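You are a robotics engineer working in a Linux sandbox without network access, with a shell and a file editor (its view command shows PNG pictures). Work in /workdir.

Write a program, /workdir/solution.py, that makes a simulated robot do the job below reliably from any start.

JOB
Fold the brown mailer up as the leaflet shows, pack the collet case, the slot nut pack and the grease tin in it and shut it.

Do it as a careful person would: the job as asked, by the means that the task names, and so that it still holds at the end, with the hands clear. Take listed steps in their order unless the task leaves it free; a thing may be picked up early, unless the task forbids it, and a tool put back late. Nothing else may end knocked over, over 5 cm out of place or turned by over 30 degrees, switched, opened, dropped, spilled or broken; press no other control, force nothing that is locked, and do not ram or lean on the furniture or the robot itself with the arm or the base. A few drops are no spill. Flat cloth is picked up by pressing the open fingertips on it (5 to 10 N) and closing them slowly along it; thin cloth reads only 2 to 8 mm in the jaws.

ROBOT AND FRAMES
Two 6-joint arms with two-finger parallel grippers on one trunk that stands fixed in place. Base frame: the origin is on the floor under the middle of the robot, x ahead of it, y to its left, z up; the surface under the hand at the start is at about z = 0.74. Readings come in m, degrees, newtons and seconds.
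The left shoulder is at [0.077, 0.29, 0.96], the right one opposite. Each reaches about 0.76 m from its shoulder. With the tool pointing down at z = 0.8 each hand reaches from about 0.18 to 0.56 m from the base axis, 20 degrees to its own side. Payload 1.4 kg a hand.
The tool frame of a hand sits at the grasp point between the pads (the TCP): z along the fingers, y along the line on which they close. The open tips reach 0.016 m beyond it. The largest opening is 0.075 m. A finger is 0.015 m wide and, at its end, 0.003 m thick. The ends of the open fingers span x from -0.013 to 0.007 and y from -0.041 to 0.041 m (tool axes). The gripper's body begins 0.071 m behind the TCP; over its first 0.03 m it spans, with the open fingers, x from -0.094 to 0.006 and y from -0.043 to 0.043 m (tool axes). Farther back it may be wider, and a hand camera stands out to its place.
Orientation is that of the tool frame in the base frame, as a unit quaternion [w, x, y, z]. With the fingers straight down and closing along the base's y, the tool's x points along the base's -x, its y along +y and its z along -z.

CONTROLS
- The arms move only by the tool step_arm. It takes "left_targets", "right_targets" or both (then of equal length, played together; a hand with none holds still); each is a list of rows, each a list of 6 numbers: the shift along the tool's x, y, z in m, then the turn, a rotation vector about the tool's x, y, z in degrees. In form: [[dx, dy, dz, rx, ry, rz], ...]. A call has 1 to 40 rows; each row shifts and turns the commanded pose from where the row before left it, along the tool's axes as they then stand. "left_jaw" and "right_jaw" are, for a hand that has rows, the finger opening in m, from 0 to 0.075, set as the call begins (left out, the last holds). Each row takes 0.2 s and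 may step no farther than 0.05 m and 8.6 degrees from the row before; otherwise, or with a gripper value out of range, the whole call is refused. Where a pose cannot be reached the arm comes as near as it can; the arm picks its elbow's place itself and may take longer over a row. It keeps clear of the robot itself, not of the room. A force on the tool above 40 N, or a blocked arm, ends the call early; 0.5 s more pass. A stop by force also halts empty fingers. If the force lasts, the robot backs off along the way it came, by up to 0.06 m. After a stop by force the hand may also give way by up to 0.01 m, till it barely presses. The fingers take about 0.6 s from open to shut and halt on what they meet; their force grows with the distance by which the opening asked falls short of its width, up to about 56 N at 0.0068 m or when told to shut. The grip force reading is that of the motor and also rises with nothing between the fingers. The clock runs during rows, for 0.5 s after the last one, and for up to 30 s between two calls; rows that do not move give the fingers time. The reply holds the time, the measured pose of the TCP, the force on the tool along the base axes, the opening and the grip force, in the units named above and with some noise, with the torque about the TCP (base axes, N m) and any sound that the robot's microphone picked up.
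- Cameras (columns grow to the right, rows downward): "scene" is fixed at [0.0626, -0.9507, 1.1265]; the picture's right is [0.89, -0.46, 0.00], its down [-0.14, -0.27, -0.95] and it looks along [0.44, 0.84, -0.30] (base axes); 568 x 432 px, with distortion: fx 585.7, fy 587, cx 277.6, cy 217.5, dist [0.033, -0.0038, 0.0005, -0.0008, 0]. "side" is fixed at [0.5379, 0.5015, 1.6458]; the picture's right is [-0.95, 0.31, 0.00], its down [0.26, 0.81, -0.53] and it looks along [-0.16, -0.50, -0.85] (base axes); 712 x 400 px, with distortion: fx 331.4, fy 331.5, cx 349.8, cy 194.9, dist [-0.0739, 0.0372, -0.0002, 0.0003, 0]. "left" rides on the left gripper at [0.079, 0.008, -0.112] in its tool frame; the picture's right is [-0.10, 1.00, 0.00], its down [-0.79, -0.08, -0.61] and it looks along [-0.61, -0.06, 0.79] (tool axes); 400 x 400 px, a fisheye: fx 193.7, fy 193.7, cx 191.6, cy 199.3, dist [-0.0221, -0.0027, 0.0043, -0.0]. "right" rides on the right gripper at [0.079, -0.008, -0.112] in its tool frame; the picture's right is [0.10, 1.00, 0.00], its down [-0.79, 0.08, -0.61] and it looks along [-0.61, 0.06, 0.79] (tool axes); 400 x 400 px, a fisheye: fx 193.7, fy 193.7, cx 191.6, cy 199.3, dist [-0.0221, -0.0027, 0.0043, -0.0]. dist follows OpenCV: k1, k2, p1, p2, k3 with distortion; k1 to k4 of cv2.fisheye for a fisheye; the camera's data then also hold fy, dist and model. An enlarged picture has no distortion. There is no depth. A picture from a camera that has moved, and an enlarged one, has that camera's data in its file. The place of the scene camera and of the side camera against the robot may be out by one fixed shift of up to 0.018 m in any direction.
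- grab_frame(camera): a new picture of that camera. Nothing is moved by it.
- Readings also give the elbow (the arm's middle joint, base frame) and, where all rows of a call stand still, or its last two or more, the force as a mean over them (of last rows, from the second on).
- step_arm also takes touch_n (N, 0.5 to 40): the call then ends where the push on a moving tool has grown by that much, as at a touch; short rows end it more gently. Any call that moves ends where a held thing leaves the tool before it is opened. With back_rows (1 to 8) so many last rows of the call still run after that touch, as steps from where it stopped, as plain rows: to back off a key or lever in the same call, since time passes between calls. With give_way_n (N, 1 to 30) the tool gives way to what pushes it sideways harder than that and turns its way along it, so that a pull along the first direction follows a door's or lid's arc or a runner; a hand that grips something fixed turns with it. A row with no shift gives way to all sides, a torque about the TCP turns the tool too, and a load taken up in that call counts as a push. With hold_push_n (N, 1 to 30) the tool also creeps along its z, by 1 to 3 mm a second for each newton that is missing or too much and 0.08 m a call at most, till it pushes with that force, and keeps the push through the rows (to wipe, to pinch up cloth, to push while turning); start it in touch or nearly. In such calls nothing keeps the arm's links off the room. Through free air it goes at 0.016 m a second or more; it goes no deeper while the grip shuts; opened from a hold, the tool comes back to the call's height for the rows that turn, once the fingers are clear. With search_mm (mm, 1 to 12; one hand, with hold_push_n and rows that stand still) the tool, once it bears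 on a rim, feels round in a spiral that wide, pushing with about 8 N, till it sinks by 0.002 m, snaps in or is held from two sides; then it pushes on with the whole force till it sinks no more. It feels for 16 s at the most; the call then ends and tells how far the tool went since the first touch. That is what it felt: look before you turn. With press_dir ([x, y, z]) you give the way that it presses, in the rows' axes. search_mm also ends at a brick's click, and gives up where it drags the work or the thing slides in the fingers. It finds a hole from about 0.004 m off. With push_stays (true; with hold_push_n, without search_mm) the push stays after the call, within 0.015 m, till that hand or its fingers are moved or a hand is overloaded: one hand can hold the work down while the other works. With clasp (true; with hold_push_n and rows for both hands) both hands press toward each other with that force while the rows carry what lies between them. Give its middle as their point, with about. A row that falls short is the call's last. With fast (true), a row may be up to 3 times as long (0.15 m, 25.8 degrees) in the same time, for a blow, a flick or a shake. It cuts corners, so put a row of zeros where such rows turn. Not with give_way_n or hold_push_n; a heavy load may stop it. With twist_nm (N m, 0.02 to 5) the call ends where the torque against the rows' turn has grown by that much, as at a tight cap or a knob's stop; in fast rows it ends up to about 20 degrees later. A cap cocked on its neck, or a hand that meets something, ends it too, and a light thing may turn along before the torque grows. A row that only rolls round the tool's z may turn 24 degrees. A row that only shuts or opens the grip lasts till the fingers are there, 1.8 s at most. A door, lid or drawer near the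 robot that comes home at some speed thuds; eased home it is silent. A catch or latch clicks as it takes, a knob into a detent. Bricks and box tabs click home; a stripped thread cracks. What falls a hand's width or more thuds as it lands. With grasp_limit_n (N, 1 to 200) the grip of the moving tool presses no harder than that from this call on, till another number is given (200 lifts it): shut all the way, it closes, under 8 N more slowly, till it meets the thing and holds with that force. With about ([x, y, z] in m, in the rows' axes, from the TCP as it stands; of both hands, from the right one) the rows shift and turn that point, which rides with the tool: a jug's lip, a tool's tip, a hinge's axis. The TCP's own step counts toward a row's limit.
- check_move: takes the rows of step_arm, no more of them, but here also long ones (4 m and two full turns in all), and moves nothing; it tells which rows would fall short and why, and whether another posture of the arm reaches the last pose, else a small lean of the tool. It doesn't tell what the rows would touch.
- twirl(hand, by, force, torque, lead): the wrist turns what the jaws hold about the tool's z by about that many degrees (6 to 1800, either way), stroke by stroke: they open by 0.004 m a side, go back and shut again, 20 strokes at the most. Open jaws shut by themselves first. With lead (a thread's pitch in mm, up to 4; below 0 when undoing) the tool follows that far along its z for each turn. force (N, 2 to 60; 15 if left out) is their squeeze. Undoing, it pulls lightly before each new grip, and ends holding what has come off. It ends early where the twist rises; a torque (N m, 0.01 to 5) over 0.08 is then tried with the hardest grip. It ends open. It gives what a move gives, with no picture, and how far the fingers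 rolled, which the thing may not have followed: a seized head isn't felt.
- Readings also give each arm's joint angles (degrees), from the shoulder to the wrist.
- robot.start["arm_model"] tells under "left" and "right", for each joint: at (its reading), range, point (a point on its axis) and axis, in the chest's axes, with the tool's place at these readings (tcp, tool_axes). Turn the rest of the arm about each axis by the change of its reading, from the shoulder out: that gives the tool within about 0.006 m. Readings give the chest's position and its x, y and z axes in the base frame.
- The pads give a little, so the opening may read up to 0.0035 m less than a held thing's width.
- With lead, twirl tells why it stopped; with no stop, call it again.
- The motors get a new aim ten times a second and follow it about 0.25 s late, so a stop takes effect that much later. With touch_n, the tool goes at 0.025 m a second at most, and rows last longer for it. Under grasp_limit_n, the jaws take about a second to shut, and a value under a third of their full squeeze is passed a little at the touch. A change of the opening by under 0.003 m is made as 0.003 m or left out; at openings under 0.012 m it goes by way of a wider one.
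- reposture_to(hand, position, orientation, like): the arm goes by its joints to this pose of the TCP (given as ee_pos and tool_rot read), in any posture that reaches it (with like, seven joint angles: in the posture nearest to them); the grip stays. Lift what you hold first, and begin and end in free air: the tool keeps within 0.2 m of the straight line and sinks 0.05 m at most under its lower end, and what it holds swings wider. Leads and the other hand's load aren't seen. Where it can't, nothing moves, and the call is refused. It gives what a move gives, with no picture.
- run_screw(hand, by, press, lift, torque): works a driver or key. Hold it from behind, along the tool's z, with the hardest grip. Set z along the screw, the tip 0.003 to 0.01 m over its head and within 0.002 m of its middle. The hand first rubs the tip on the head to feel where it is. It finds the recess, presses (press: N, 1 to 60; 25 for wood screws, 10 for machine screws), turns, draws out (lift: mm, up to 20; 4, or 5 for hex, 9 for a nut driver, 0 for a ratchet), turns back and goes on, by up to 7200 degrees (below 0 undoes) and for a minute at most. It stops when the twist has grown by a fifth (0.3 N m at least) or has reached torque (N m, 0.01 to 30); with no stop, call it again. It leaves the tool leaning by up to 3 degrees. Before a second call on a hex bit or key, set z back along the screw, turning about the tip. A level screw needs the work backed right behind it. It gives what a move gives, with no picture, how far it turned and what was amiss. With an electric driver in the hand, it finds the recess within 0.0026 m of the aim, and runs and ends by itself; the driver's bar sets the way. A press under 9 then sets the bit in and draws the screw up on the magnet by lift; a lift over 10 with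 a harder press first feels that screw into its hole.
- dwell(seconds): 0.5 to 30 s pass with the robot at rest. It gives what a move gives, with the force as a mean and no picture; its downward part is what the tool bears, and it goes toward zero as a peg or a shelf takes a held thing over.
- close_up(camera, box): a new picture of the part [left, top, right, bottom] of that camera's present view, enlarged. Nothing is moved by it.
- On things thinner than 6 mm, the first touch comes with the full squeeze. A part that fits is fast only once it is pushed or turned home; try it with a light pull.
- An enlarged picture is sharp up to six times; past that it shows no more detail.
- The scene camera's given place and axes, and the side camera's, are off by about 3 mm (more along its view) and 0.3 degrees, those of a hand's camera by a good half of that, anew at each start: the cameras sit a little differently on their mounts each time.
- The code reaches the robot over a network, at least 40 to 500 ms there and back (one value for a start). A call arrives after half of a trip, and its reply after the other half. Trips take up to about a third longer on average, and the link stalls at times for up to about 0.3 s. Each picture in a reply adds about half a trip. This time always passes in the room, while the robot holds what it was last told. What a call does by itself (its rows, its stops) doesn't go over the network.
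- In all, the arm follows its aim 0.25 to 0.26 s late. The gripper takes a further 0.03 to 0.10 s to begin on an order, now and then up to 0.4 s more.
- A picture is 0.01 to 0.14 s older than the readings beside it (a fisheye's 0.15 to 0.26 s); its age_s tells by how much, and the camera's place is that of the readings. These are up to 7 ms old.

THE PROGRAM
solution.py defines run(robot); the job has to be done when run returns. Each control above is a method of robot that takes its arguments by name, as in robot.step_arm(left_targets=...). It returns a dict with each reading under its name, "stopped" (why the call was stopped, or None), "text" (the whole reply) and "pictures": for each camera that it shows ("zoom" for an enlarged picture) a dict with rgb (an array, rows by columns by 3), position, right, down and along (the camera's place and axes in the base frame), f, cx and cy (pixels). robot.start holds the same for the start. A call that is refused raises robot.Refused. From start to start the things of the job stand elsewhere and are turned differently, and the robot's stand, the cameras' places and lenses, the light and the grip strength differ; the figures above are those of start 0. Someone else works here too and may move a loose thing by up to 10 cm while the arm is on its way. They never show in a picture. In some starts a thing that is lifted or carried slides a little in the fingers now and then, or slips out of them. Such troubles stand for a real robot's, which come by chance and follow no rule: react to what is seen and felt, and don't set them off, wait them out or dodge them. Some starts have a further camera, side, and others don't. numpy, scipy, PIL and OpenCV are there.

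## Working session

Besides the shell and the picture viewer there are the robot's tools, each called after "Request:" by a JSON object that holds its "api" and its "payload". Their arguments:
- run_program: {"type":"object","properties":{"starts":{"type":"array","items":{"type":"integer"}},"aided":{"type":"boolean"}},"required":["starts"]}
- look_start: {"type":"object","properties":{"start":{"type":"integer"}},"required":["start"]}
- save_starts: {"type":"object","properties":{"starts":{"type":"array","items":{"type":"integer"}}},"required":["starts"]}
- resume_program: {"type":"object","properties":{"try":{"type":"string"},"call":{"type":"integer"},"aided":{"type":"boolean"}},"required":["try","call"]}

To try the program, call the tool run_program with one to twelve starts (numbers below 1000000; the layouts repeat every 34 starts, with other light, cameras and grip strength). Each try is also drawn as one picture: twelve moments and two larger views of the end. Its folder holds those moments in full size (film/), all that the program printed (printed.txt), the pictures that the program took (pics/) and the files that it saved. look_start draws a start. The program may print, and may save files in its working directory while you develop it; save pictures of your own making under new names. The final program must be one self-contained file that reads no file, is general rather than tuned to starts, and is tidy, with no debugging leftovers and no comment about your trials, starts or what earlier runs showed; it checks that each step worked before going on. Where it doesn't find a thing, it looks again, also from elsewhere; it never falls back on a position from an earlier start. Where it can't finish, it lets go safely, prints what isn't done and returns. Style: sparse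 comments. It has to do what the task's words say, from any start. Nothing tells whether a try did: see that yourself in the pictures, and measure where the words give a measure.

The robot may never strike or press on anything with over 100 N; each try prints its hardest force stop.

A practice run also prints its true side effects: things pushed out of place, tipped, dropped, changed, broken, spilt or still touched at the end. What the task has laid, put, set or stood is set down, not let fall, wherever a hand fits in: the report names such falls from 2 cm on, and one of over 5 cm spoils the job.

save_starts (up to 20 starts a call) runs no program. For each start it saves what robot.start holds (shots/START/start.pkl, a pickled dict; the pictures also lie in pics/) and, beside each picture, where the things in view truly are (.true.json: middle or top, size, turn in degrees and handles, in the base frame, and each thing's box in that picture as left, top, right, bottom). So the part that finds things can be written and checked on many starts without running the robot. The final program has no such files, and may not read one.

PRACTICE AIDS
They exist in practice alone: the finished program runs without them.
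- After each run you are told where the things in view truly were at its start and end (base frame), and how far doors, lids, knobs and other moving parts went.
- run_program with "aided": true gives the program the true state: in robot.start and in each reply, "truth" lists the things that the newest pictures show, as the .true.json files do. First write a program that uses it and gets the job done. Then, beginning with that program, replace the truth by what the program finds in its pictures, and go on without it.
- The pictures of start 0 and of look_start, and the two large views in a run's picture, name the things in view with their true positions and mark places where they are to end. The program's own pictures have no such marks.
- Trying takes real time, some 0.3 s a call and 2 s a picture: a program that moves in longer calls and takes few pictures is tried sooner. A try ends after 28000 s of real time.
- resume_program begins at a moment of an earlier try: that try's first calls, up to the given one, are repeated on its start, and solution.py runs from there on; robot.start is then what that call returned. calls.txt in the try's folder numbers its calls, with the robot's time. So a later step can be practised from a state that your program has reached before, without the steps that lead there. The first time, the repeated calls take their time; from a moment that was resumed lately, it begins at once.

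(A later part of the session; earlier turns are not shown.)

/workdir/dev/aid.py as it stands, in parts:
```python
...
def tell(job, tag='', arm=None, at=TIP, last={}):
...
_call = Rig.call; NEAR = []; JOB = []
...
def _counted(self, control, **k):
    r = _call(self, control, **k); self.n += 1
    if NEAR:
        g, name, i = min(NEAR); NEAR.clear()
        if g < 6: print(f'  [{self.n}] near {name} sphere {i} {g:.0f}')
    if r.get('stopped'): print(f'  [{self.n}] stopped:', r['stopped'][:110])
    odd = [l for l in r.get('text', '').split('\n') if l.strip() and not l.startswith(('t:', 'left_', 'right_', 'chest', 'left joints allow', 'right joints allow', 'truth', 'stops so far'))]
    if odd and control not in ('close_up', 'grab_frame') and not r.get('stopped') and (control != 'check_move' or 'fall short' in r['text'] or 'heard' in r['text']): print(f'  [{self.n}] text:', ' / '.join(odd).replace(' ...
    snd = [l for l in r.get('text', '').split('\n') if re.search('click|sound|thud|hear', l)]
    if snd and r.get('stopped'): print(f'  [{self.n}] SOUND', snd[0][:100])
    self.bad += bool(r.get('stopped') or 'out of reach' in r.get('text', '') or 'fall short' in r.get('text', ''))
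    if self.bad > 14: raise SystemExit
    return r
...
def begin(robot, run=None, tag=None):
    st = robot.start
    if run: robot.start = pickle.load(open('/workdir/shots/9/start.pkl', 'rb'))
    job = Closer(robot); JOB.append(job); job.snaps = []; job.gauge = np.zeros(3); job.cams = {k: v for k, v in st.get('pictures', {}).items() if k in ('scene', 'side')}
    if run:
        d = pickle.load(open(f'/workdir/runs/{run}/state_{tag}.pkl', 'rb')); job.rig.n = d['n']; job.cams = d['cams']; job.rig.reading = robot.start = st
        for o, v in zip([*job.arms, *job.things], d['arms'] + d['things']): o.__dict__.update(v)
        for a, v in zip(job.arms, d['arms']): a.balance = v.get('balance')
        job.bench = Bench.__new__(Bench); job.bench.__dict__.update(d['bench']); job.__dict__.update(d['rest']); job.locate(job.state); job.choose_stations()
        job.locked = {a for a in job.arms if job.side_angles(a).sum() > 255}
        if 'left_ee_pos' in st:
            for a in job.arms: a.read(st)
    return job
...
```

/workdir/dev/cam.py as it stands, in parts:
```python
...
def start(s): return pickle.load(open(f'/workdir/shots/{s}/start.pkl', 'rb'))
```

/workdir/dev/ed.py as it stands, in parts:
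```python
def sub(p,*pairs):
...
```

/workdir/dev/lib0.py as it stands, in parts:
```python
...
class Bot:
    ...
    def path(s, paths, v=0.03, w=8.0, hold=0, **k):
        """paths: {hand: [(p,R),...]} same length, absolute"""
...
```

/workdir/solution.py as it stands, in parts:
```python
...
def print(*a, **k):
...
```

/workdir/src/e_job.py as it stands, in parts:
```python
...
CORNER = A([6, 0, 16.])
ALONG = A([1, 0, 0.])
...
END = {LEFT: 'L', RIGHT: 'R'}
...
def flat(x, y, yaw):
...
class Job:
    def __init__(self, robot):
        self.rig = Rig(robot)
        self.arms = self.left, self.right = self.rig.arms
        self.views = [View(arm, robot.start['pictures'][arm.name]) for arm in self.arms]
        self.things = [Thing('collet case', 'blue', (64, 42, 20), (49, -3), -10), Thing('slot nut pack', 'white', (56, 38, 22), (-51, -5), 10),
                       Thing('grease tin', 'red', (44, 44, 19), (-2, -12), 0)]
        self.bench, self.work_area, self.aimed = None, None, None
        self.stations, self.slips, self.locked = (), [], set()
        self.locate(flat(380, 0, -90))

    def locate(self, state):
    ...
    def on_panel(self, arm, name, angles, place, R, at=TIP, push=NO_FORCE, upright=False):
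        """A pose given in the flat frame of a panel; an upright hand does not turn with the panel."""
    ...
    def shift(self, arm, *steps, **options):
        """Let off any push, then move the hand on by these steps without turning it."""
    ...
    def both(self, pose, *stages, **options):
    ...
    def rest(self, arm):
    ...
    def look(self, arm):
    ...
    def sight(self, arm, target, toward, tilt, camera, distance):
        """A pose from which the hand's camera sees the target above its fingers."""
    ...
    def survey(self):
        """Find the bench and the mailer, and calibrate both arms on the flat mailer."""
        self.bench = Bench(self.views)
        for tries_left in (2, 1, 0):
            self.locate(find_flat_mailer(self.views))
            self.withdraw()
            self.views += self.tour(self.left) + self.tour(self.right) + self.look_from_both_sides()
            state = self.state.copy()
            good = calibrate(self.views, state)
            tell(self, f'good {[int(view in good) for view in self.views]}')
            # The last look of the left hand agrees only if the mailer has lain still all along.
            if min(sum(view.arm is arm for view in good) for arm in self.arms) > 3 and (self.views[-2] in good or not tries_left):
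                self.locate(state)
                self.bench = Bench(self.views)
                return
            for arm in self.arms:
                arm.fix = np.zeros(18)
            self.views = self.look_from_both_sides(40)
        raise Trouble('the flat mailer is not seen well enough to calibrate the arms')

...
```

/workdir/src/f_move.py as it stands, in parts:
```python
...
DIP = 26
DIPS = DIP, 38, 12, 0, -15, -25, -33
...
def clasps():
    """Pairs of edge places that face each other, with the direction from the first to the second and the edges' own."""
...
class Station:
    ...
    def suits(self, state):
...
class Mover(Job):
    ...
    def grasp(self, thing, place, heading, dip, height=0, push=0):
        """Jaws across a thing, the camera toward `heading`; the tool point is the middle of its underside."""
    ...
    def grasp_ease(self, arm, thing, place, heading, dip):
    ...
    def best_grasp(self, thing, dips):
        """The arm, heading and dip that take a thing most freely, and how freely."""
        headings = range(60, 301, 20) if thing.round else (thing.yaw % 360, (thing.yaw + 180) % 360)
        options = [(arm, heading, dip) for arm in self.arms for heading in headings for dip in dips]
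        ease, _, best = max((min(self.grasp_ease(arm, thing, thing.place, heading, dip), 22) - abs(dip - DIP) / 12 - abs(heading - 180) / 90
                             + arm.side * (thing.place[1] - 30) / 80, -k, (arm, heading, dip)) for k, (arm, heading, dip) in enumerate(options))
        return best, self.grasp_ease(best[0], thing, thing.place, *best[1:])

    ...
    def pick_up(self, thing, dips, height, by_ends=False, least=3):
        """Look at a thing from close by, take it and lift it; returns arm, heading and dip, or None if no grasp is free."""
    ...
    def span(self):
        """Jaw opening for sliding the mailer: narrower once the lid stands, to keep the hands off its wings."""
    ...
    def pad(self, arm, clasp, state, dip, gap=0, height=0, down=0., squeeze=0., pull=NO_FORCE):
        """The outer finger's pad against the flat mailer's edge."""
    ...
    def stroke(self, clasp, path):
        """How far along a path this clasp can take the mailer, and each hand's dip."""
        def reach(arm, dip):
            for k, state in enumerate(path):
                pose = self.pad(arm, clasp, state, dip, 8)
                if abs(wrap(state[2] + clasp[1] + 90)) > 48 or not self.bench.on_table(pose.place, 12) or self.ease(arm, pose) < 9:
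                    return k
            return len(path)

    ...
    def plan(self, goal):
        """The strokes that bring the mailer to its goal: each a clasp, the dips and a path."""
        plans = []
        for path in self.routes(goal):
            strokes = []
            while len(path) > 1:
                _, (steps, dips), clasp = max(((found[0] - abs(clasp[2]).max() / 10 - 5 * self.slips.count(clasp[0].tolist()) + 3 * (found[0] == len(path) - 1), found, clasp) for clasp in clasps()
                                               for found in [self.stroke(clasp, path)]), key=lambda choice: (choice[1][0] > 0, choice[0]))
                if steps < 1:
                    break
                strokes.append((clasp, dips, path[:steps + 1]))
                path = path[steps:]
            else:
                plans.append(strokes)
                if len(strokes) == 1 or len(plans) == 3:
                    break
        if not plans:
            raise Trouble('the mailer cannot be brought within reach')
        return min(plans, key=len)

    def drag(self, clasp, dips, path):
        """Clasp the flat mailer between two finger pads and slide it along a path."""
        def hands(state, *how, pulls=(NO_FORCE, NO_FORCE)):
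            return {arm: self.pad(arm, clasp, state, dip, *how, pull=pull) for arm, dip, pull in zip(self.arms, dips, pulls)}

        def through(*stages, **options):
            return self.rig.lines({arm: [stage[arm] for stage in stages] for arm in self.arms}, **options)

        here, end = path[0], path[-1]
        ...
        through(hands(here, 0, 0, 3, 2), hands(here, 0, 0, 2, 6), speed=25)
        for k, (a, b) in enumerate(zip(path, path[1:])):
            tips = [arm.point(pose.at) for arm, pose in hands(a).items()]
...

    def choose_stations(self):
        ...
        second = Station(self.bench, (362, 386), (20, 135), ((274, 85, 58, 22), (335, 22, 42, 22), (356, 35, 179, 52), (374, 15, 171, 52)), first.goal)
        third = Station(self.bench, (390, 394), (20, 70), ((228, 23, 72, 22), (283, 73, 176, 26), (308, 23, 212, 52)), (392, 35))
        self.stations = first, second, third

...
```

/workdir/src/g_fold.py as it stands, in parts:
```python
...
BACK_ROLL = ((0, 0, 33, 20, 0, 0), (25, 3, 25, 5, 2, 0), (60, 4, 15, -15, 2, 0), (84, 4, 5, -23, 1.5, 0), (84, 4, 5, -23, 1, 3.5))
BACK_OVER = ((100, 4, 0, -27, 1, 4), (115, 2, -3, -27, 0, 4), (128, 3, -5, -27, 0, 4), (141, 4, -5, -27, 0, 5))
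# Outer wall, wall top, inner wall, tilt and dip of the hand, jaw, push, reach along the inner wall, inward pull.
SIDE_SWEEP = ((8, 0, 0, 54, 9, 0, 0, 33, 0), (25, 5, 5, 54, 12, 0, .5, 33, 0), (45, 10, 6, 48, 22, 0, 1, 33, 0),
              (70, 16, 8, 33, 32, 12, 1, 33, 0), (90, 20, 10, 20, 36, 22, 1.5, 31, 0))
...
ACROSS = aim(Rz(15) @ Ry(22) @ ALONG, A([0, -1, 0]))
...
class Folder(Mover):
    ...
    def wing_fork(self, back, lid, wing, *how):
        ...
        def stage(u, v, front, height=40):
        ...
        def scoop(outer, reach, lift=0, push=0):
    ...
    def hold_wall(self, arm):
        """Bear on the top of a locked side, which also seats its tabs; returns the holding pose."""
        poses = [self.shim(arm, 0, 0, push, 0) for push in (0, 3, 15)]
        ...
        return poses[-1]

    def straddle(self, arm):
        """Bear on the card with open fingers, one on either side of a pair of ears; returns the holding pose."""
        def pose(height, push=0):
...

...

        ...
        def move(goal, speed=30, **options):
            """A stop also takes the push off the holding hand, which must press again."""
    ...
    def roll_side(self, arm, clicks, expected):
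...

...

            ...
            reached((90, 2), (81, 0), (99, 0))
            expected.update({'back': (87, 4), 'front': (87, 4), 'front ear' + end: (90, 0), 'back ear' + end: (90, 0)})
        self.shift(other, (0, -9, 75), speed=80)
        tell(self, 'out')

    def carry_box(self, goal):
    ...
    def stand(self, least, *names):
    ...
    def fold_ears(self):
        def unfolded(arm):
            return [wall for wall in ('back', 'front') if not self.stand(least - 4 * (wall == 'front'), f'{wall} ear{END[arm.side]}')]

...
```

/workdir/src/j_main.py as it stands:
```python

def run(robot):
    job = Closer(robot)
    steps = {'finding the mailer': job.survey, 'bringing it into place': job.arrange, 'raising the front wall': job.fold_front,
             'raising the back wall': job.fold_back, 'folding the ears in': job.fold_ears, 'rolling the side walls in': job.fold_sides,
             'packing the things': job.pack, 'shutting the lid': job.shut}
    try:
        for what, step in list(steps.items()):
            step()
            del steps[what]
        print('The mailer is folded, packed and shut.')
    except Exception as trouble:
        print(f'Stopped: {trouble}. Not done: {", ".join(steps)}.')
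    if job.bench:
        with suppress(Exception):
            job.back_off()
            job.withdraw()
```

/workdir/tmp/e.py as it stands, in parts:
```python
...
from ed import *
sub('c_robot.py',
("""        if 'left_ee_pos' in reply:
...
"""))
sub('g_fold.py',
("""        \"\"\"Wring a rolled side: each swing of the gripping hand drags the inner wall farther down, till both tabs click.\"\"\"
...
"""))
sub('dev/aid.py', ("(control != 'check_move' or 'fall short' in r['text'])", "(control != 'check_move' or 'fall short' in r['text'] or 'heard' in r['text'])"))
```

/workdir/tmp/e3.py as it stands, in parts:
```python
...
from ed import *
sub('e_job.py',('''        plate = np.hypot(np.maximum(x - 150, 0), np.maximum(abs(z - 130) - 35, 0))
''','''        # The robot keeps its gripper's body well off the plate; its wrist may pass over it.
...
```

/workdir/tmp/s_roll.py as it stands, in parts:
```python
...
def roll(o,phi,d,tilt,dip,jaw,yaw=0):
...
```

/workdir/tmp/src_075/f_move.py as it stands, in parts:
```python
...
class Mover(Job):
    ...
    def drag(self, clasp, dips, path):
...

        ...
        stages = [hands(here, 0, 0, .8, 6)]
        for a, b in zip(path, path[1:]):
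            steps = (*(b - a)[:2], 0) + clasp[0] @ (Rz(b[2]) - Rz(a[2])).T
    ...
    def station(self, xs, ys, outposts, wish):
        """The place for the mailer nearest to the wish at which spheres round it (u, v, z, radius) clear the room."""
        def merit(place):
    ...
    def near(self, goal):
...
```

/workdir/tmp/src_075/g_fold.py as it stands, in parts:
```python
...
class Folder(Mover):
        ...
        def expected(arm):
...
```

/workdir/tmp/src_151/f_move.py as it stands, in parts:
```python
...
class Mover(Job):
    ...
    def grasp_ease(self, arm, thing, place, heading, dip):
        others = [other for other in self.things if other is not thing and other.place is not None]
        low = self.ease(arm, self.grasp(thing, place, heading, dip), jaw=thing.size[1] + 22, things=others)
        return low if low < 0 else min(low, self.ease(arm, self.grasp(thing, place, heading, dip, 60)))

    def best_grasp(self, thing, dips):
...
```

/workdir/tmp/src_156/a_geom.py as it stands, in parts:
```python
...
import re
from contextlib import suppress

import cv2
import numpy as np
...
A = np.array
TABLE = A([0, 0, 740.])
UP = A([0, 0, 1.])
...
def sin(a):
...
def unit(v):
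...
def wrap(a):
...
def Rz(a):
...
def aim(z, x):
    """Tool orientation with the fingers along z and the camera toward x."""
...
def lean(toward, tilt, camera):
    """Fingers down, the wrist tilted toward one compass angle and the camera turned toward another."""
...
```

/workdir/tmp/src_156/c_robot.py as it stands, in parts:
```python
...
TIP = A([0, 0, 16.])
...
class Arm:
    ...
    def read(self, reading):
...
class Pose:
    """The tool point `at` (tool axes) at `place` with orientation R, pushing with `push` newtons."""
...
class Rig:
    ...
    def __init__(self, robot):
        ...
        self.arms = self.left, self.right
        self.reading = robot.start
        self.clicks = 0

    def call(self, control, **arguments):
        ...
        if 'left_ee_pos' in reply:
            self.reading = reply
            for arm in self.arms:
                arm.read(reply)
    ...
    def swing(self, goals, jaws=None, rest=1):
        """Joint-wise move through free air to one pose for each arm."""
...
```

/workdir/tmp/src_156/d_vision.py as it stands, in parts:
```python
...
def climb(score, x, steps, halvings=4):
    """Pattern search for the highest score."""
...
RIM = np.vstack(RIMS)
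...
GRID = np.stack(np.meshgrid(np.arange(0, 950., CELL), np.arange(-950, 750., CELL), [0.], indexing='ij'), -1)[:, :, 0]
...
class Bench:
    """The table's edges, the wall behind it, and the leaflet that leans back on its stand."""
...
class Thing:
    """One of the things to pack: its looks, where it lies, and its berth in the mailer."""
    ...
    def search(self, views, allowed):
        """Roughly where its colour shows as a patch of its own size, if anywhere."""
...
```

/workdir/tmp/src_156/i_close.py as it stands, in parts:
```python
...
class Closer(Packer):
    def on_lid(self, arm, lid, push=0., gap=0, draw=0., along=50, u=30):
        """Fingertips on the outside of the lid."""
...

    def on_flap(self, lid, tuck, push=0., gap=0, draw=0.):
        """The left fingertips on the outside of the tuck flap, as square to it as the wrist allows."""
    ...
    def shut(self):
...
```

Request:
{"api": "resume_program", "payload": {"try": "158_start367", "call": 605, "aided": true}}

```text
start 367: the program ran to its end; ended at 726 s after 44 calls; force stops 0; side effects: none; picture: runs/159_start367/film.png
truly, at the start (base frame, m): brown mailer middle [0.358, 0.118, 0.741], turned -72.0 degrees; collet case middle [0.443, -0.135, 0.75], turned -24.0 degrees; brown mailer inside top [0.362, 0.119, 0.743], turned -72.0 degrees; slot nut pack middle [0.323, -0.162, 0.751], turned 126.0 degrees; grease tin middle [0.3, 0.427, 0.749], turned -115.0 degrees; brown mailer right front ear middle [0.317, -0.014, 0.741], turned to -0.0 degrees (shut 90.0, open 0.0); brown mailer right wall top middle [0.404, -0.025, 0.741], turned to 0.0 degrees (shut 90.0, open 0.0); brown mailer right outer wall middle [0.395, 0.004, 0.741], turned to -0.0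 degrees (shut 90.0, open 0.0); brown mailer right inner wall middle [0.413, -0.053, 0.741], turned to 0.0 degrees (shut 90.0, open 0.0); brown mailer front wall middle [0.282, 0.094, 0.741], turned to 0.0 degrees (shut 90.0, open 0.0); brown mailer left outer wall middle [0.322, 0.232, 0.741], turned to -0.0 degrees (shut 90.0, open 0.0); brown mailer left wall top middle [0.313, 0.261, 0.741], turned to 0.0 degrees (shut 90.0, open 0.0); brown mailer left inner wall middle [0.304, 0.289, 0.741], turned to 0.0 degrees (shut 90.0, open 0.0); brown mailer left front ear middle [0.248, 0.202, 0.741], turned to -0.0 degrees (shut 90.0, open 0.0); brown mailer left back ear middle [0.399, 0.25, 0.741], turned to 0.0 degrees (shut 90.0, open 0.0); brown mailer back wall middle [0.435, 0.143, 0.741], turned to -0.0 degrees (shut 90.0, open 0.0)
truly, at the end (base frame, m): brown mailer middle [0.393, 0.026, 0.742], turned -89.0 degrees; collet case middle [0.34, -0.449, 0.75], turned -2.0 degrees; brown mailer inside top [0.397, 0.026, 0.743], turned -89.0 degrees; slot nut pack middle [0.324, -0.312, 0.751], turned 145.0 degrees; grease tin middle [0.3, 0.427, 0.749], turned -115.0 degrees; brown mailer right wall top middle [0.395, -0.065, 0.794], turned to 95.0 degrees (shut 90.0, open 0.0); brown mailer left wall top middle [0.392, 0.116, 0.794], turned to 95.0 degrees (shut 90.0, open 0.0); brown mailer left lid wing middle [0.445, 0.128, 0.848], turned to 3.4 degrees (shut 90.0, open 0.0); brown mailer right lid wing middle [0.451, -0.075, 0.848], turned to -0.6 degrees (shut 90.0, open 0.0); brown mailer right outer wall middle [0.395, -0.068, 0.768], turned to 89.5 degrees (shut 90.0, open 0.0); brown mailer left outer wall middle [0.392, 0.119, 0.768], turned to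 89.5 degrees (shut 90.0, open 0.0); brown mailer right inner wall middle [0.395, -0.061, 0.768], turned to 85.5 degrees (shut 90.0, open 0.0); brown mailer left inner wall middle [0.392, 0.112, 0.768], turned to 85.4 degrees (shut 90.0, open 0.0); brown mailer right back ear middle [0.426, -0.064, 0.767], turned to 89.5 degrees (shut 90.0, open 0.0); brown mailer left front ear middle [0.361, 0.115, 0.767], turned to 89.5 degrees (shut 90.0, open 0.0); brown mailer right front ear middle [0.365, -0.065, 0.767], turned to 89.5 degrees (shut 90.0, open 0.0)
truly, parts that move: brown mailer right front ear turns from 90 (shut) to 0 (open) degrees: -0 at the start, -10 to 144.4 on the way, 89.5 at the end; brown mailer right wall top turns from 90 (shut) to 0 (open) degrees: 0 at the start, -0.5 to 95 on the way, 95 at the end; brown mailer right outer wall turns from 90 (shut) to 0 (open) degrees: -0 at the start, -0.1 to 92 on the way, 89.5 at the end; brown mailer right inner wall turns from 90 (shut) to 0 (open) degrees: 0 at the start, -0.4 to 116.4 on the way, 85.5 at the end; brown mailer front wall turns from 90 (shut) to 0 (open) degrees: 0 at the start, 0 to 139.5 on the way, 89.4 at the end; brown mailer left outer wall turns from 90 (shut) to 0 (open) degrees: -0 at the start, -1 to 90.5 on the way, 89.5 at the end; brown mailer left wall top turns from 90 (shut) to 0 (open) degrees: 0 at the start, -0.3 to 98.6 on the way, 95 at the end; brown mailer left inner wall turns from 90 (shut) to 0 (open) degrees: 0 at the start, -0.3 to 110.5 on the way, 85.4 at the end
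[615] seen [388.7  26.7 -88.8] err [-4.3  1.7  0.3] 
[623] wall held at [-85   1  55] F [ -1   0 -14] w0.0 | 393,25 y-89.4 t0 front=89 back=89 feL=90 beL=90 wingL=3 outerL=90 topL=93 innerL=88
[623] held at [-77   4  51] Fz-14 w0.0 g39.5 | 89.5 92.8 87.7 tab -86.87 -0.07 f89 b89
[631] wall held at [-84   0  55] F [  0   0 -15] w0.0 | 394,25 y-89.1 t0 topL=95 innerL=86 feR=90 beR=90 outerR=90 topR=81 innerR=98
[631] held at [-76   2  52] Fz-15 w0.0 g41.7 | 90.5 81.1 98.5 tab -86.10 1.19 f89 b89
[633] v 15 at [-78   4  50] Fz-14 w0.0 g39.3 | 89.7 94.8 85.7 tab -86.89 -0.33 f89 b89
[633] v 15 at [-76   2  52] Fz-16 w0.0 g41.0 | 90.3 82.9 97.6 tab -86.93 1.01 f89 b89
[635] v 15 at [-78   4  51] Fz-14 w0.0 g39.3 | 89.6 94.8 85.6 tab -86.79 -0.32 f89 b89
[635] v 15 at [-77   2  51] Fz-16 w0.0 g41.3 | 90.0 82.9 97.6 tab -86.93 1.04 f89 b89
[637] u 15 at [-77   4  50] Fz-13 w0.0 g39.1 | 89.5 94.8 85.6 tab -86.79 -0.31 f89 b89
[637] u 15 at [-76   2  51] Fz-12 w0.0 g41.3 | 89.8 82.9 97.5 tab -86.83 1.06 f89 b89
[639] u 15 at [-77   4  50] Fz-12 w0.0 g38.7 | 89.5 94.8 85.6 tab -86.79 -0.31 f89 b89
[639] u 15 at [-77   2  51] Fz-12 w0.0 g41.2 | 89.5 83.0 96.2 tab -85.69 1.10 f89 b89
[641] v 22 at [-77   3  48] Fz-22 w0.0 g38.6 | 89.5 95.0 85.4 tab -86.79 -0.34 f89 b89
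[641] v 22 at [-77   1  48] Fz-20 w0.0 g40.9 | 89.8 94.9 85.6 tab -86.89 -0.36 f89 b89
[643] v 22 at [-77   3  48] Fz-20 w0.0 g38.8 | 89.5 95.0 85.4 tab -86.79 -0.34 f89 b89
[643] v 22 at [-77   1  48] Fz-21 w0.0 g41.4 | 89.7 94.9 85.5 tab -86.79 -0.35 f89 b89
[645] u 22 at [-77   3  49] Fz-18 w0.0 g38.8 | 89.5 95.0 85.4 tab -86.79 -0.34 f89 b89
[645] u 22 at [-77  -1  47] Fz-18 w0.0 g41.3 | 89.5 95.0 85.5 tab -86.88 -0.34 f89 b89
[647] u 22 at [-77   3  49] Fz-18 w0.0 g38.3 | 89.5 95.0 85.4 tab -86.79 -0.34 f89 b89
[647] u 22 at [-78   0  47] Fz-18 w0.0 g41.4 | 89.5 95.0 85.5 tab -86.88 -0.34 f89 b89
[649] off at [-92   2  90] Fz1 w0.0 g39.0 | 89.5 95.0 85.4 tab -86.79 -0.34 f89 b89
[649] off at [-92   4  90] Fz0 w0.0 g41.9 | 89.5 95.0 85.5 tab -86.88 -0.34 f89 b89
[649]  | 393,26 y-89.1 t0 topR=95 innerR=86
```

```bash
cd /workdir; python3 - <<'E'
import sys; sys.path.insert(0,'dev')
from ed import *
sub('g_fold.py', ("""            expected.update({'back': (87, 4), 'front': (87, 4), 'front ear' + end: (90, 0), 'back ear' + end: (90, 0)})
""", """            expected.update({'back': (87, 4), 'front': (87, 4), 'front ear' + end: (90, 0), 'back ear' + end: (90, 0)})
            if not first:
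                self.seat_tabs(arm)
"""),
("""Bear on the top of a locked side, which also seats its tabs; returns""", """Bear on the top of a locked side; returns"""),
("""    def straddle(self, arm):
""", """    def seat_tabs(self, arm):
        \"\"\"With the other hand already on its wall, press both sides down till their tabs are right through the slots.\"\"\"
        self.hold_wall(arm)
        self.both(self.shim, *((0, 0, 21, v) for v in (3, -3, 3, 0)), speed=25)
        tell(self, 'seated', arm, TIP - UP * 9)
        self.shift(arm, (0, -9, 75), speed=80)

    def straddle(self, arm):
"""))
sub('c_robot.py', ("        self.reading = robot.start\n", ""), ("            self.reading = reply\n", ""))
sub('e_job.py', ("        self.locate(flat(380, 0, -90))\n", ""),
("""        self.bench = Bench(self.views)
        for tries_left in (2, 1, 0):
""", """        try:
            self.bench = Bench(self.views)
        except Trouble:
            self.rig.swing({arm: self.rest(arm) for arm in self.arms}, rest=2)
            self.views += [self.look(arm) for arm in self.arms]
            self.bench = Bench(self.views)
        for tries_left in (2, 1, 0):
"""))
s = open('dev/aid.py').read()
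s = s.replace("    r = _call(self, control, **k); self.n += 1\n", "    r = _call(self, control, **k); self.n += 1\n    if 'left_ee_pos' in r: self.reading = r\n")
s = s.replace("job = Closer(robot); JOB.append(job);", "job = Closer(robot); job.rig.reading = st; JOB.append(job);")
open('dev/aid.py','w').write(s)
E
awk '{ if (length($0) > 130) print FILENAME":"FNR": "length($0) }' src/*.py | tr '\n' ' '
```

```text
src/a_geom.py:135: 132 src/c_robot.py:52: 136 src/c_robot.py:142: 136 src/d_vision.py:43: 137 src/d_vision.py:82: 135 src/d_vision.py:300: 133 src/d_vision.py:323: 137 src/d_vision.py:329: 145 src/e_job.py:22: 143 src/e_job.py:116: 149 src/e_job.py:198: 153 src/e_job.py:200: 138 src/f_move.py:84: 139 src/f_move.py:91: 140 src/f_move.py:92: 144 src/f_move.py:151: 139 src/f_move.py:159: 138 src/f_move.py:163: 142 src/f_move.py:166: 140 src/f_move.py:168: 154 src/f_move.py:207: 131 src/f_move.py:224: 142 src/f_move.py:242: 196 src/f_move.py:243: 138 src/f_move.py:271: 167 src/f_move.py:281: 144 src/f_move.py:282: 151 src/f_move.py:290: 148 src/f_move.py:293: 132 src/f_move.py:310: 133 src/g_fold.py:6: 132 src/g_fold.py:22: 136 src/g_fold.py:164: 139 src/g_fold.py:177: 135 src/g_fold.py:237: 144 src/g_fold.py:400: 139 src/g_fold.py:410: 144 src/g_fold.py:417: 139 src/g_fold.py:421: 134 src/g_fold.py:432: 132 src/h_pack.py:15: 136 src/i_close.py:7: 131 src/i_close.py:13: 148 src/i_close.py:18: 160 src/i_close.py:29: 150 src/i_close.py:51: 160 src/j_main.py:6: 135 
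```

```bash
cd /workdir; rm -rf tmp/src_160; cp -r src tmp/src_160; awk '{ if (length($0) > 130 && $0 !~ /^ *tell\(/) print FILENAME":"FNR":"$0 }' src/*.py | sed 's/^src\///' | cut -c1-230
```

```text
a_geom.py:135:    half = A([(0, jaw / 2, 10, 8), (-18, jaw / 2 + 4, -8, 10), (-45, jaw / 2 + 5, -26, 12), (-82, 34, -62, 22), (-10, 32, -70, 18)])
c_robot.py:52:        self.mount = R.T @ (A(picture['position']) * 1000 - TABLE - p), R.T @ np.c_[picture['right'], picture['down'], picture['along']]
c_robot.py:142:            return {arm.name + '_targets': [a[k].row_to(b[k]).tolist() for a, b in zip(batch, batch[1:])] for k, arm in enumerate(arms)}
d_vision.py:43:        red, blue, light = (shades - (np.median(shades[mat], 0) if mat.sum() > 2000 else arm.balance) - (.52, .23, 0)).transpose(2, 0, 1)
d_vision.py:82:CLEAN = (RIM[:, 4] > 0) & ~((abs(RIM[:, 0]) < 14) & (RIM[:, 1] < -100)) & ~((abs(RIM[:, 0]) > 203) & (abs(abs(RIM[:, 1]) - 27.5) < 14))
d_vision.py:300:        return np.linspace(top, np.roll(top, 1, 0), 1 if self.round else 6).reshape(-1, 3) * (1, 1, .7) @ Rz(self.yaw).T + self.place
d_vision.py:323:        images = [np.any(list(view.colours.values()), 0) + 1. * view.colours[self.colour] - 2 * (view.mat | view.card) for view in views]
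d_vision.py:329:        x, best = max((climb(score, (*near[:2], self.yaw + turn), (8, 8, 0 if self.round else 16), 5) for turn in turns), key=lambda fit: fit[1])
e_job.py:22:        self.things = [Thing('collet case', 'blue', (64, 42, 20), (49, -3), -10), Thing('slot nut pack', 'white', (56, 38, 22), (-51, -5), 10),
e_job.py:116:            poses = (self.sight(arm, target + step, *sight) for step in ((0, 0, 0), (-40, 0, 0), (40, 0, 0), (0, 60, 0), (-40, 60, 0), (-80, 30, 0)))
e_job.py:198:                ways = [[Pose(place + step, R), Pose(place + step + UP * 60, R)] for step in (back, back / 2 + UP * 20, out + UP * 20, out + 30 * ALONG)]
e_job.py:200:                    self.rig.move(arm, *max(ways, key=lambda way: min(self.ease(arm, way[1]), self.ease(arm, way[0]) + 20, 15)), speed=60)
f_move.py:84:        low = min(self.ease(arm, self.grasp(thing, place, heading, dip), jaw=thing.size[1] + 22, things=others), arm.side * place[1] + 110)
f_move.py:91:        ease, _, best = max((min(self.grasp_ease(arm, thing, thing.place, heading, dip), 22) - abs(dip - DIP) / 12 - abs(heading - 180) / 90
f_move.py:92:                             + arm.side * (thing.place[1] - 30) / 80, -k, (arm, heading, dip)) for k, (arm, heading, dip) in enumerate(options))
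f_move.py:151:        held = next(filter(None, (self.pick_up(thing, DIPS, 40, by_ends, least) for least in (3, -10) for by_ends in (False, True))), None)
f_move.py:159:        merit = np.minimum(later, 75) + apart / 3 - np.linalg.norm(GRID - start, axis=2) / 25 + np.minimum(self.bench.room(GRID), 130) / 6
f_move.py:163:        choices = ((spot, turn, bow) for spot in spots[order] for turn in (180, 180 - 35 * arm.side, 180 - 70 * arm.side, 180 + 35 * arm.side)
f_move.py:166:            way = [self.grasp(thing, start + (spot - start) * s - ALONG * bow * sin(180 * s ** .6), heading + (turn - heading) * s, dip, 40)
f_move.py:168:            if min(self.ease(arm, pose, jaw=thing.size[1]) for pose in way) > 2 and self.bench.room(A([pose.place for pose in way])).min() > thing.radius:
f_move.py:207:                if abs(wrap(state[2] + clasp[1] + 90)) > 48 or not self.bench.on_table(pose.place, 12) or self.ease(arm, pose) < 9:
f_move.py:224:        turns = [start[:2], end[:2], *((x, end[1] + y) for x in np.minimum((400, 440), self.bench.wall - 238) for y in (-40, 0, 40, 80, 120))]
f_move.py:242:                _, (steps, dips), clasp = max(((found[0] - abs(clasp[2]).max() / 10 - 5 * self.slips.count(clasp[0].tolist()) + 3 * (found[0] == len(path) - 1), found, clasp) for clasp in clasps()
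f_move.py:243:                                               for found in [self.stroke(clasp, path)]), key=lambda choice: (choice[1][0] > 0, choice[0]))
f_move.py:281:        first = Station(self.bench, (376, 388), (20, 75), ((126, 202, 86, 22), (235, 60, 20, 10), (140, 105, 0, 5), (77, 257, 0, 0)), (384, 35))
f_move.py:282:        second = Station(self.bench, (362, 386), (20, 135), ((274, 85, 58, 22), (335, 22, 42, 22), (356, 35, 179, 52), (374, 15, 171, 52)), first.goal)
f_move.py:290:                return min(15, *(self.room(arm, self.pad(arm, clasp, state, dip, 12, height), self.span()) for state in path for height in (0, 45)))
f_move.py:293:            path = np.linspace(self.state[:3], station.goal, 2 + int(np.linalg.norm((self.state[:3] - station.goal) / (25, 25, 7))))
f_move.py:310:        areas = [([flat(*state) for state in path], [self.pad(arm, clasp, state, 0, 8).place for state in path for arm in self.arms])
g_fold.py:6:FRONT_ROLL = ((0, 35, 6, 0, 0), (40, 34, 22, 0, 0), (70, 26, 42, 0, 0), (100, 6, 56, 0, 0), (120, 0, 58, 0, 0), (143, -6, 57, 0, 3))
g_fold.py:22:    return A([np.interp(angle, A(stages)[:, 0], column) for column in A(stages).T]), [stage for stage in stages if stage[0] > angle + 5]
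g_fold.py:164:        rig.move(L, self.wing_fork(120, 0, -5, -27, 0, 2), self.wing_fork(100, 0, -3, -27, 0, 1), self.wing_fork(88, -2, 0, -27), speed=50)
g_fold.py:177:                R, at, radius = lean(230 - 10 * late, 50 + 5 * late, 302 + 8 * late), TIP + (1 - late) * A([7, 0, -16]), 49 - 13 * late
g_fold.py:237:        self.rig.move(arm, scoop(20, 35, 0, 1), scoop(40, 35, 0, 1), scoop(60, 35, 0, 1), scoop(40, 35), scoop(20, 37), scoop(10, 70), speed=55)
g_fold.py:400:        self.attempt('squaring the box up', lambda: self.carry_box(station.goal), None, lambda: station.suits(self.state), 2, needed=False)
g_fold.py:410:        self.attempt('raising the front wall', self.raise_front, {'front': (82, 12), 'front earL': (0, 10)}, lambda: self.stand(70, 'front'), 7)
g_fold.py:417:        self.attempt('raising the back wall', step, {'back': (81, 12), 'lid': (0, 6), 'wingL': (0, 10)}, lambda: self.stand(70, 'back'), 7)
g_fold.py:421:            return [wall for wall in ('back', 'front') if not self.stand(least - 4 * (wall == 'front'), f'{wall} ear{END[arm.side]}')]
g_fold.py:432:                expected = {'back': (74, 6), 'front': (77, 6), **{f'{wall} ear{END[arm.side]}': (82, 10) for wall in unfolded(arm)}}
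h_pack.py:15:        shown = sum(view.overlap(view.colours[thing.colour], [thing.outline(view, *thing.place[:2], thing.yaw)]) for view in self.views)
i_close.py:7:FLAP_IN = ((52, 86, 5.7, 3), (53, 102, 6, 4.5), (54, 118, 6.2, 5.5), (62, 116, 5.8, 6.5), (68, 110, 5.6, 6.5), (72, 105, 5.4, 6.5))
i_close.py:13:        return self.on_panel(arm, 'lid', {'back': 90, 'lid': lid}, (u, 107 + along, -4 - gap), lean(165, 42, 175), CORNER, A([0, draw, push]), True)
i_close.py:18:        return self.on_panel(self.left, 'tuck', {'back': 90, 'lid': lid, 'tuck': tuck}, (-35, 246, -2.5 - gap + .5 * push), R, CORNER, A([0, draw, push]), True)
i_close.py:29:            return self.on_panel(L, 'tuck', {'back': 90, 'lid': lid, 'tuck': tuck}, (-40 - out, 243, 6 + gap), ACROSS, TIP - UP * 9, -push * UP, True)
i_close.py:51:            pose = self.on_panel(arm, 'wingL', {'back': back, 'lid': lid, 'wingL': wing}, (-108, 180, -aside) - unit((1, -1, 0)) * out, aim(way, A([0, -1, 0])))
j_main.py:6:             'raising the back wall': job.fold_back, 'folding the ears in': job.fold_ears, 'rolling the side walls in': job.fold_sides,
```

```bash
cd /workdir; python3 - <<'E'
import sys; sys.path.insert(0,'dev')
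from ed import *
sub('a_geom.py', ("""    half = A([(0, jaw / 2, 10, 8), (-18, jaw / 2 + 4, -8, 10), (-45, jaw / 2 + 5, -26, 12), (-82, 34, -62, 22), (-10, 32, -70, 18)])
""", """    y = jaw / 2
    half = A([(0, y, 10, 8), (-18, y + 4, -8, 10), (-45, y + 5, -26, 12), (-82, 34, -62, 22), (-10, 32, -70, 18)])
"""))
sub('c_robot.py', ("""        self.mount = R.T @ (A(picture['position']) * 1000 - TABLE - p), R.T @ np.c_[picture['right'], picture['down'], picture['along']]
""", """        eye, axes = A(picture['position']) * 1000 - TABLE, np.c_[picture['right'], picture['down'], picture['along']]
        self.mount = R.T @ (eye - p), R.T @ axes
"""),
("""zip(batch, batch[1:])] for k, arm in enumerate(arms)}""", """zip(batch, batch[1:])]
                    for k, arm in enumerate(arms)}"""))
sub('d_vision.py', ("""        red, blue, light = (shades - (np.median(shades[mat], 0) if mat.sum() > 2000 else arm.balance) - (.52, .23, 0)).transpose(2, 0, 1)
""", """        balance = np.median(shades[mat], 0) if mat.sum() > 2000 else arm.balance
        red, blue, light = (shades - balance - (.52, .23, 0)).transpose(2, 0, 1)
"""),
("""CLEAN = (RIM[:, 4] > 0) & ~((abs(RIM[:, 0]) < 14) & (RIM[:, 1] < -100)) & ~((abs(RIM[:, 0]) > 203) & (abs(abs(RIM[:, 1]) - 27.5) < 14))
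""", """NOTCH = (abs(RIM[:, 0]) < 14) & (RIM[:, 1] < -100)
TABS = (abs(RIM[:, 0]) > 203) & (abs(abs(RIM[:, 1]) - 27.5) < 14)
CLEAN = (RIM[:, 4] > 0) & ~NOTCH & ~TABS
"""),
("""        return np.linspace(top, np.roll(top, 1, 0), 1 if self.round else 6).reshape(-1, 3) * (1, 1, .7) @ Rz(self.yaw).T + self.place
""", """        rim = np.linspace(top, np.roll(top, 1, 0), 1 if self.round else 6).reshape(-1, 3)
        return rim * (1, 1, .7) @ Rz(self.yaw).T + self.place
"""),
(""" - 2 * (view.mat | view.card) for view in views]""", """ - 2 * (view.mat | view.card)
                  for view in views]"""),
("""        x, best = max((climb(score, (*near[:2], self.yaw + turn), (8, 8, 0 if self.round else 16), 5) for turn in turns), key=lambda fit: fit[1])
""", """        fits = [climb(score, (*near[:2], self.yaw + turn), (8, 8, 0 if self.round else 16), 5) for turn in turns]
        x = max(fits, key=lambda fit: fit[1])[0]
"""))
sub('e_job.py', ("""(49, -3), -10), Thing('slot""", """(49, -3), -10),
                       Thing('slot"""),
("""            poses = (self.sight(arm, target + step, *sight) for step in ((0, 0, 0), (-40, 0, 0), (40, 0, 0), (0, 60, 0), (-40, 60, 0), (-80, 30, 0)))
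""", """            steps = (0, 0, 0), (-40, 0, 0), (40, 0, 0), (0, 60, 0), (-40, 60, 0), (-80, 30, 0)
            poses = (self.sight(arm, target + step, *sight) for step in steps)
"""),
("""                ways = [[Pose(place + step, R), Pose(place + step + UP * 60, R)] for step in (back, back / 2 + UP * 20, out + UP * 20, out + 30 * ALONG)]
                with suppress(Trouble):
                    self.rig.move(arm, *max(ways, key=lambda way: min(self.ease(arm, way[1]), self.ease(arm, way[0]) + 20, 15)), speed=60)
""", """                ways = [[Pose(place + step, R), Pose(place + step + UP * 60, R)]
                        for step in (back, back / 2 + UP * 20, out + UP * 20, out + 30 * ALONG)]
                best = max(ways, key=lambda way: min(self.ease(arm, way[1]), self.ease(arm, way[0]) + 20, 15))
                with suppress(Trouble):
                    self.rig.move(arm, *best, speed=60)
"""))
sub('f_move.py', ("""        low = min(self.ease(arm, self.grasp(thing, place, heading, dip), jaw=thing.size[1] + 22, things=others), arm.side * place[1] + 110)
""", """        low = self.ease(arm, self.grasp(thing, place, heading, dip), jaw=thing.size[1] + 22, things=others)
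        low = min(low, arm.side * place[1] + 110)
"""),
("""        headings = range(60, 301, 20) if thing.round else (thing.yaw % 360, (thing.yaw + 180) % 360)
        options = [(arm, heading, dip) for arm in self.arms for heading in headings for dip in dips]
        ease, _, best = max((min(self.grasp_ease(arm, thing, thing.place, heading, dip), 22) - abs(dip - DIP) / 12 - abs(heading - 180) / 90
                             + arm.side * (thing.place[1] - 30) / 80, -k, (arm, heading, dip)) for k, (arm, heading, dip) in enumerate(options))
""", """        def merit(arm, heading, dip):
            ease = min(self.grasp_ease(arm, thing, thing.place, heading, dip), 22)
            return ease - abs(dip - DIP) / 12 - abs(heading - 180) / 90 + arm.side * (thing.place[1] - 30) / 80

        headings = range(60, 301, 20) if thing.round else (thing.yaw % 360, (thing.yaw + 180) % 360)
        best = max(product(self.arms, headings, dips), key=lambda grasp: merit(*grasp))
"""),
("""        held = next(filter(None, (self.pick_up(thing, DIPS, 40, by_ends, least) for least in (3, -10) for by_ends in (False, True))), None)
""", """        tries = (self.pick_up(thing, DIPS, 40, by_ends, least) for least in (3, -10) for by_ends in (False, True))
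        held = next(filter(None, tries), None)
"""),
("""        merit = np.minimum(later, 75) + apart / 3 - np.linalg.norm(GRID - start, axis=2) / 25 + np.minimum(self.bench.room(GRID), 130) / 6
""", """        merit = np.minimum(later, 75) + apart / 3 - np.linalg.norm(GRID - start, axis=2) / 25
        merit += np.minimum(self.bench.room(GRID), 130) / 6
"""),
("""for turn in (180, 180 - 35 * arm.side, 180 - 70 * arm.side, 180 + 35 * arm.side)
""", """for turn in 180 + A([0, -35, -70, 35]) * arm.side
"""),
("""            way = [self.grasp(thing, start + (spot - start) * s - ALONG * bow * sin(180 * s ** .6), heading + (turn - heading) * s, dip, 40)
                   for s in np.linspace(0, 1, 10)[1:]]
            if min(self.ease(arm, pose, jaw=thing.size[1]) for pose in way) > 2 and self.bench.room(A([pose.place for pose in way])).min() > thing.radius:
""", """            shares = np.linspace(0, 1, 10)[1:]
            places = A([start + (spot - start) * s - ALONG * bow * sin(180 * s ** .6) for s in shares])
            way = [self.grasp(thing, place, heading + (turn - heading) * s, dip, 40) for place, s in zip(places, shares)]
            room = self.bench.room(places + UP * 40).min()
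            if room > thing.radius and min(self.ease(arm, pose, jaw=thing.size[1]) for pose in way) > 2:
"""),
("""                pose = self.pad(arm, clasp, state, dip, 8)
                if abs(wrap(state[2] + clasp[1] + 90)) > 48 or not""", """                pose, askance = self.pad(arm, clasp, state, dip, 8), abs(wrap(state[2] + clasp[1] + 90))
                if askance > 48 or not"""),
("""        turns = [start[:2], end[:2], *((x, end[1] + y) for x in np.minimum((400, 440), self.bench.wall - 238) for y in (-40, 0, 40, 80, 120))]
""", """        turns = [start[:2], end[:2], *product(np.minimum((400, 440), self.bench.wall - 238), end[1] + np.arange(-40, 121, 40))]
"""),
("""        plans = []
""", """        def merit(clasp, steps, _):
            slips = self.slips.count(clasp[0].tolist())
            return steps > 0, steps - abs(clasp[2]).max() / 10 - 5 * slips + 3 * (steps == len(path) - 1)

        plans = []
"""),
("""                _, (steps, dips), clasp = max(((found[0] - abs(clasp[2]).max() / 10 - 5 * self.slips.count(clasp[0].tolist()) + 3 * (found[0] == len(path) - 1), found, clasp) for clasp in clasps()
                                               for found in [self.stroke(clasp, path)]), key=lambda choice: (choice[1][0] > 0, choice[0]))
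""", """                choices = [(clasp, *self.stroke(clasp, path)) for clasp in clasps()]
                clasp, steps, dips = max(choices, key=lambda choice: merit(*choice))
"""),
("""(20, 75), ((126""", """(20, 75),
                        ((126"""),
("""(20, 135), ((274""", """(20, 135),
                         ((274"""),
("""(20, 70), ((228""", """(20, 70),
                        ((228"""),
("""                return min(15, *(self.room(arm, self.pad(arm, clasp, state, dip, 12, height), self.span()) for state in path for height in (0, 45)))
""", """                poses = [self.pad(arm, clasp, state, dip, 12, height) for state in path for height in (0, 45)]
                return min(15, *(self.room(arm, pose, self.span()) for pose in poses))
"""),
("""            path = np.linspace(self.state[:3], station.goal, 2 + int(np.linalg.norm((self.state[:3] - station.goal) / (25, 25, 7))))
""", """            steps = np.linalg.norm((self.state[:3] - station.goal) / (25, 25, 7))
            path = np.linspace(self.state[:3], station.goal, 2 + int(steps))
"""),
("""        areas = [([flat(*state) for state in path], [self.pad(""", """        areas = [([flat(*state) for state in path],
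                  [self.pad("""))
sub('a_geom.py', ("from contextlib import suppress\n", "from contextlib import suppress\nfrom itertools import product\n"))
sub('g_fold.py', ("(100, 6, 56, 0, 0), (120,", "(100, 6, 56, 0, 0),\n              (120,"),
("""    return A([np.interp(angle, A(stages)[:, 0], column) for column in A(stages).T]), [stage for stage in stages if stage[0] > angle + 5]
""", """    start = A([np.interp(angle, A(stages)[:, 0], column) for column in A(stages).T])
    return start, [stage for stage in stages if stage[0] > angle + 5]
"""),
("""        rig.move(L, self.wing_fork(120, 0, -5, -27, 0, 2), self.wing_fork(100, 0, -3, -27, 0, 1), self.wing_fork(88, -2, 0, -27), speed=50)
""", """        rig.move(L, *(self.wing_fork(*stage) for stage in BACK_UPRIGHT), speed=50)
"""),
("""(141, 4, -5, -27, 0, 5))
""", """(141, 4, -5, -27, 0, 5))
BACK_UPRIGHT = ((120, 0, -5, -27, 0, 2), (100, 0, -3, -27, 0, 1), (88, -2, 0, -27, 0, 0))
"""),
("""                R, at, radius = lean(230 - 10 * late, 50 + 5 * late, 302 + 8 * late), TIP + (1 - late) * A([7, 0, -16]), 49 - 13 * late
""", """                R = lean(230 - 10 * late, 50 + 5 * late, 302 + 8 * late)
                at, radius = TIP + (1 - late) * A([7, 0, -16]), 49 - 13 * late
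"""),
("""scoop(60, 35, 0, 1), scoop(40, 35), scoop(20""", """scoop(60, 35, 0, 1),
                      scoop(40, 35), scoop(20"""),
("""None, lambda: station.suits(self.state), 2, needed=False)""", """None,
                     lambda: station.suits(self.state), 2, needed=False)"""),
("""'front earL': (0, 10)}, lambda""", """'front earL': (0, 10)},
                     lambda"""),
("""'wingL': (0, 10)}, lambda""", """'wingL': (0, 10)},
                     lambda"""),
("""            return [wall for wall in ('back', 'front') if not self.stand(least - 4 * (wall == 'front'), f'{wall} ear{END[arm.side]}')]
""", """            return [wall for wall in ('back', 'front') if not self.stand(least - 4 * (wall == 'front'), ear(arm, wall))]
"""),
("""        def unfolded(arm):
""", """        def ear(arm, wall):
            return f'{wall} ear{END[arm.side]}'

        def unfolded(arm):
"""),
("""**{f'{wall} ear{END[arm.side]}': (82, 10)""", """**{ear(arm, wall): (82, 10)"""))
sub('h_pack.py', ("""self.yaw""" if 0 else """thing.yaw)]) for view in self.views)""", """thing.yaw)])
                    for view in self.views)"""))
sub('i_close.py', ("(62, 116, 5.8, 6.5), (68", "(62, 116, 5.8, 6.5),\n           (68"),
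("(u, 107 + along, -4 - gap), lean(165, 42, 175), CORNER", "(30, 157, -4 - gap),\n                             lean(165, 42, 175), CORNER"),
("draw=0., along=50, u=30):", "draw=0.):"),
("""(-35, 246, -2.5 - gap + .5 * push), R,""", """(-35, 246, -2.5 - gap + .5 * push),
                             R,"""),
("""(-40 - out, 243, 6 + gap), ACROSS""", """(-40 - out, 243, 6 + gap),
                                 ACROSS"""),
("""            pose = self.on_panel(arm, 'wingL', {'back': back, 'lid': lid, 'wingL': wing}, (-108, 180, -aside) - unit((1, -1, 0)) * out, aim(way, A([0, -1, 0])))
""", """            spot = (-108, 180, -aside) - unit((1, -1, 0)) * out
            pose = self.on_panel(arm, 'wingL', {'back': back, 'lid': lid, 'wingL': wing}, spot, aim(way, A([0, -1, 0])))
"""))
open('src/j_main.py', 'w').write('''

def run(robot):
    job = Closer(robot)
    steps = {'finding the mailer': job.survey,
             'bringing it into place': job.arrange,
             'raising the front wall': job.fold_front,
             'raising the back wall': job.fold_back,
             'folding the ears in': job.fold_ears,
             'rolling the side walls in': job.fold_sides,
             'packing the things': job.pack,
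             'shutting the lid': job.shut}
    try:
        for what, step in list(steps.items()):
            step()
            del steps[what]
        print('The mailer is folded, packed and shut.')
    except Exception as trouble:
        print(f'Stopped: {trouble}. Not done: {", ".join(steps)}.')
    if job.bench:
        for leave in (job.back_off, job.withdraw):
            with suppress(Trouble):
                leave()
''')
E
grep -n "on_lid(" src/*.py | cut -c1-170; python3 dev/strip.py; awk '{ if (length($0) > 130) print FNR": "length($0) }' solution.py
python3 - <<'E'
import ast, re, collections
src = open('/workdir/solution.py').read(); t = ast.parse(src)
names = collections.Counter(re.findall(r'[A-Za-z_]\w*', src))
print('once:', [n for n, c in names.items() if c == 1 and re.search(rf'(def|class) {n}\b|^{n} =|self\.{n}\b.*=', src, re.M)])
for f in ast.walk(t):
    if isinstance(f, ast.FunctionDef):
        stores = {n.id for n in ast.walk(f) if isinstance(n, ast.Name) and isinstance(n.ctx, ast.Store)} | {a.arg for a in f.args.args}
        loads = {n.id for n in ast.walk(f) if isinstance(n, ast.Name) and isinstance(n.ctx, ast.Load)}
        u = stores - loads - {'_', 'self'}
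        if u: print(f.name, f.lineno, u)
E
```

```text
src/i_close.py:12:    def on_lid(self, arm, lid, push=0., gap=0, draw=0.):
src/i_close.py:102:        rig.move(R, self.on_lid(R, 50, 0, 20), self.on_lid(R, 50), speed=60)
src/i_close.py:104:            rig.lines({L: [self.on_flap(lid, tuck, push * share)], R: [self.on_lid(R, lid, press * share, 0, 1)]}, speed=30)
src/i_close.py:109:            rig.move(R, self.on_lid(R, *step), speed=30)
src/i_close.py:112:        rig.move(R, self.on_lid(R, 90), self.on_lid(R, 90, 0, 50), speed=30)
final 2011 lines
once: ['run']
drag 1284 {'k'}
```

```bash
cd /workdir; python3 - <<'E'
import sys, re; sys.path.insert(0,'dev')
from ed import *
s = open('src/f_move.py').read()
s = s.replace("for k, (a, b) in enumerate(zip(path, path[1:])):", "for a, b in zip(path, path[1:]):")
s = re.sub(r" *tell\(self, f'span .*\n", "", s)
open('src/f_move.py','w').write(s)
E
dev/b.sh dev/x4.py
```

```text
ok
```

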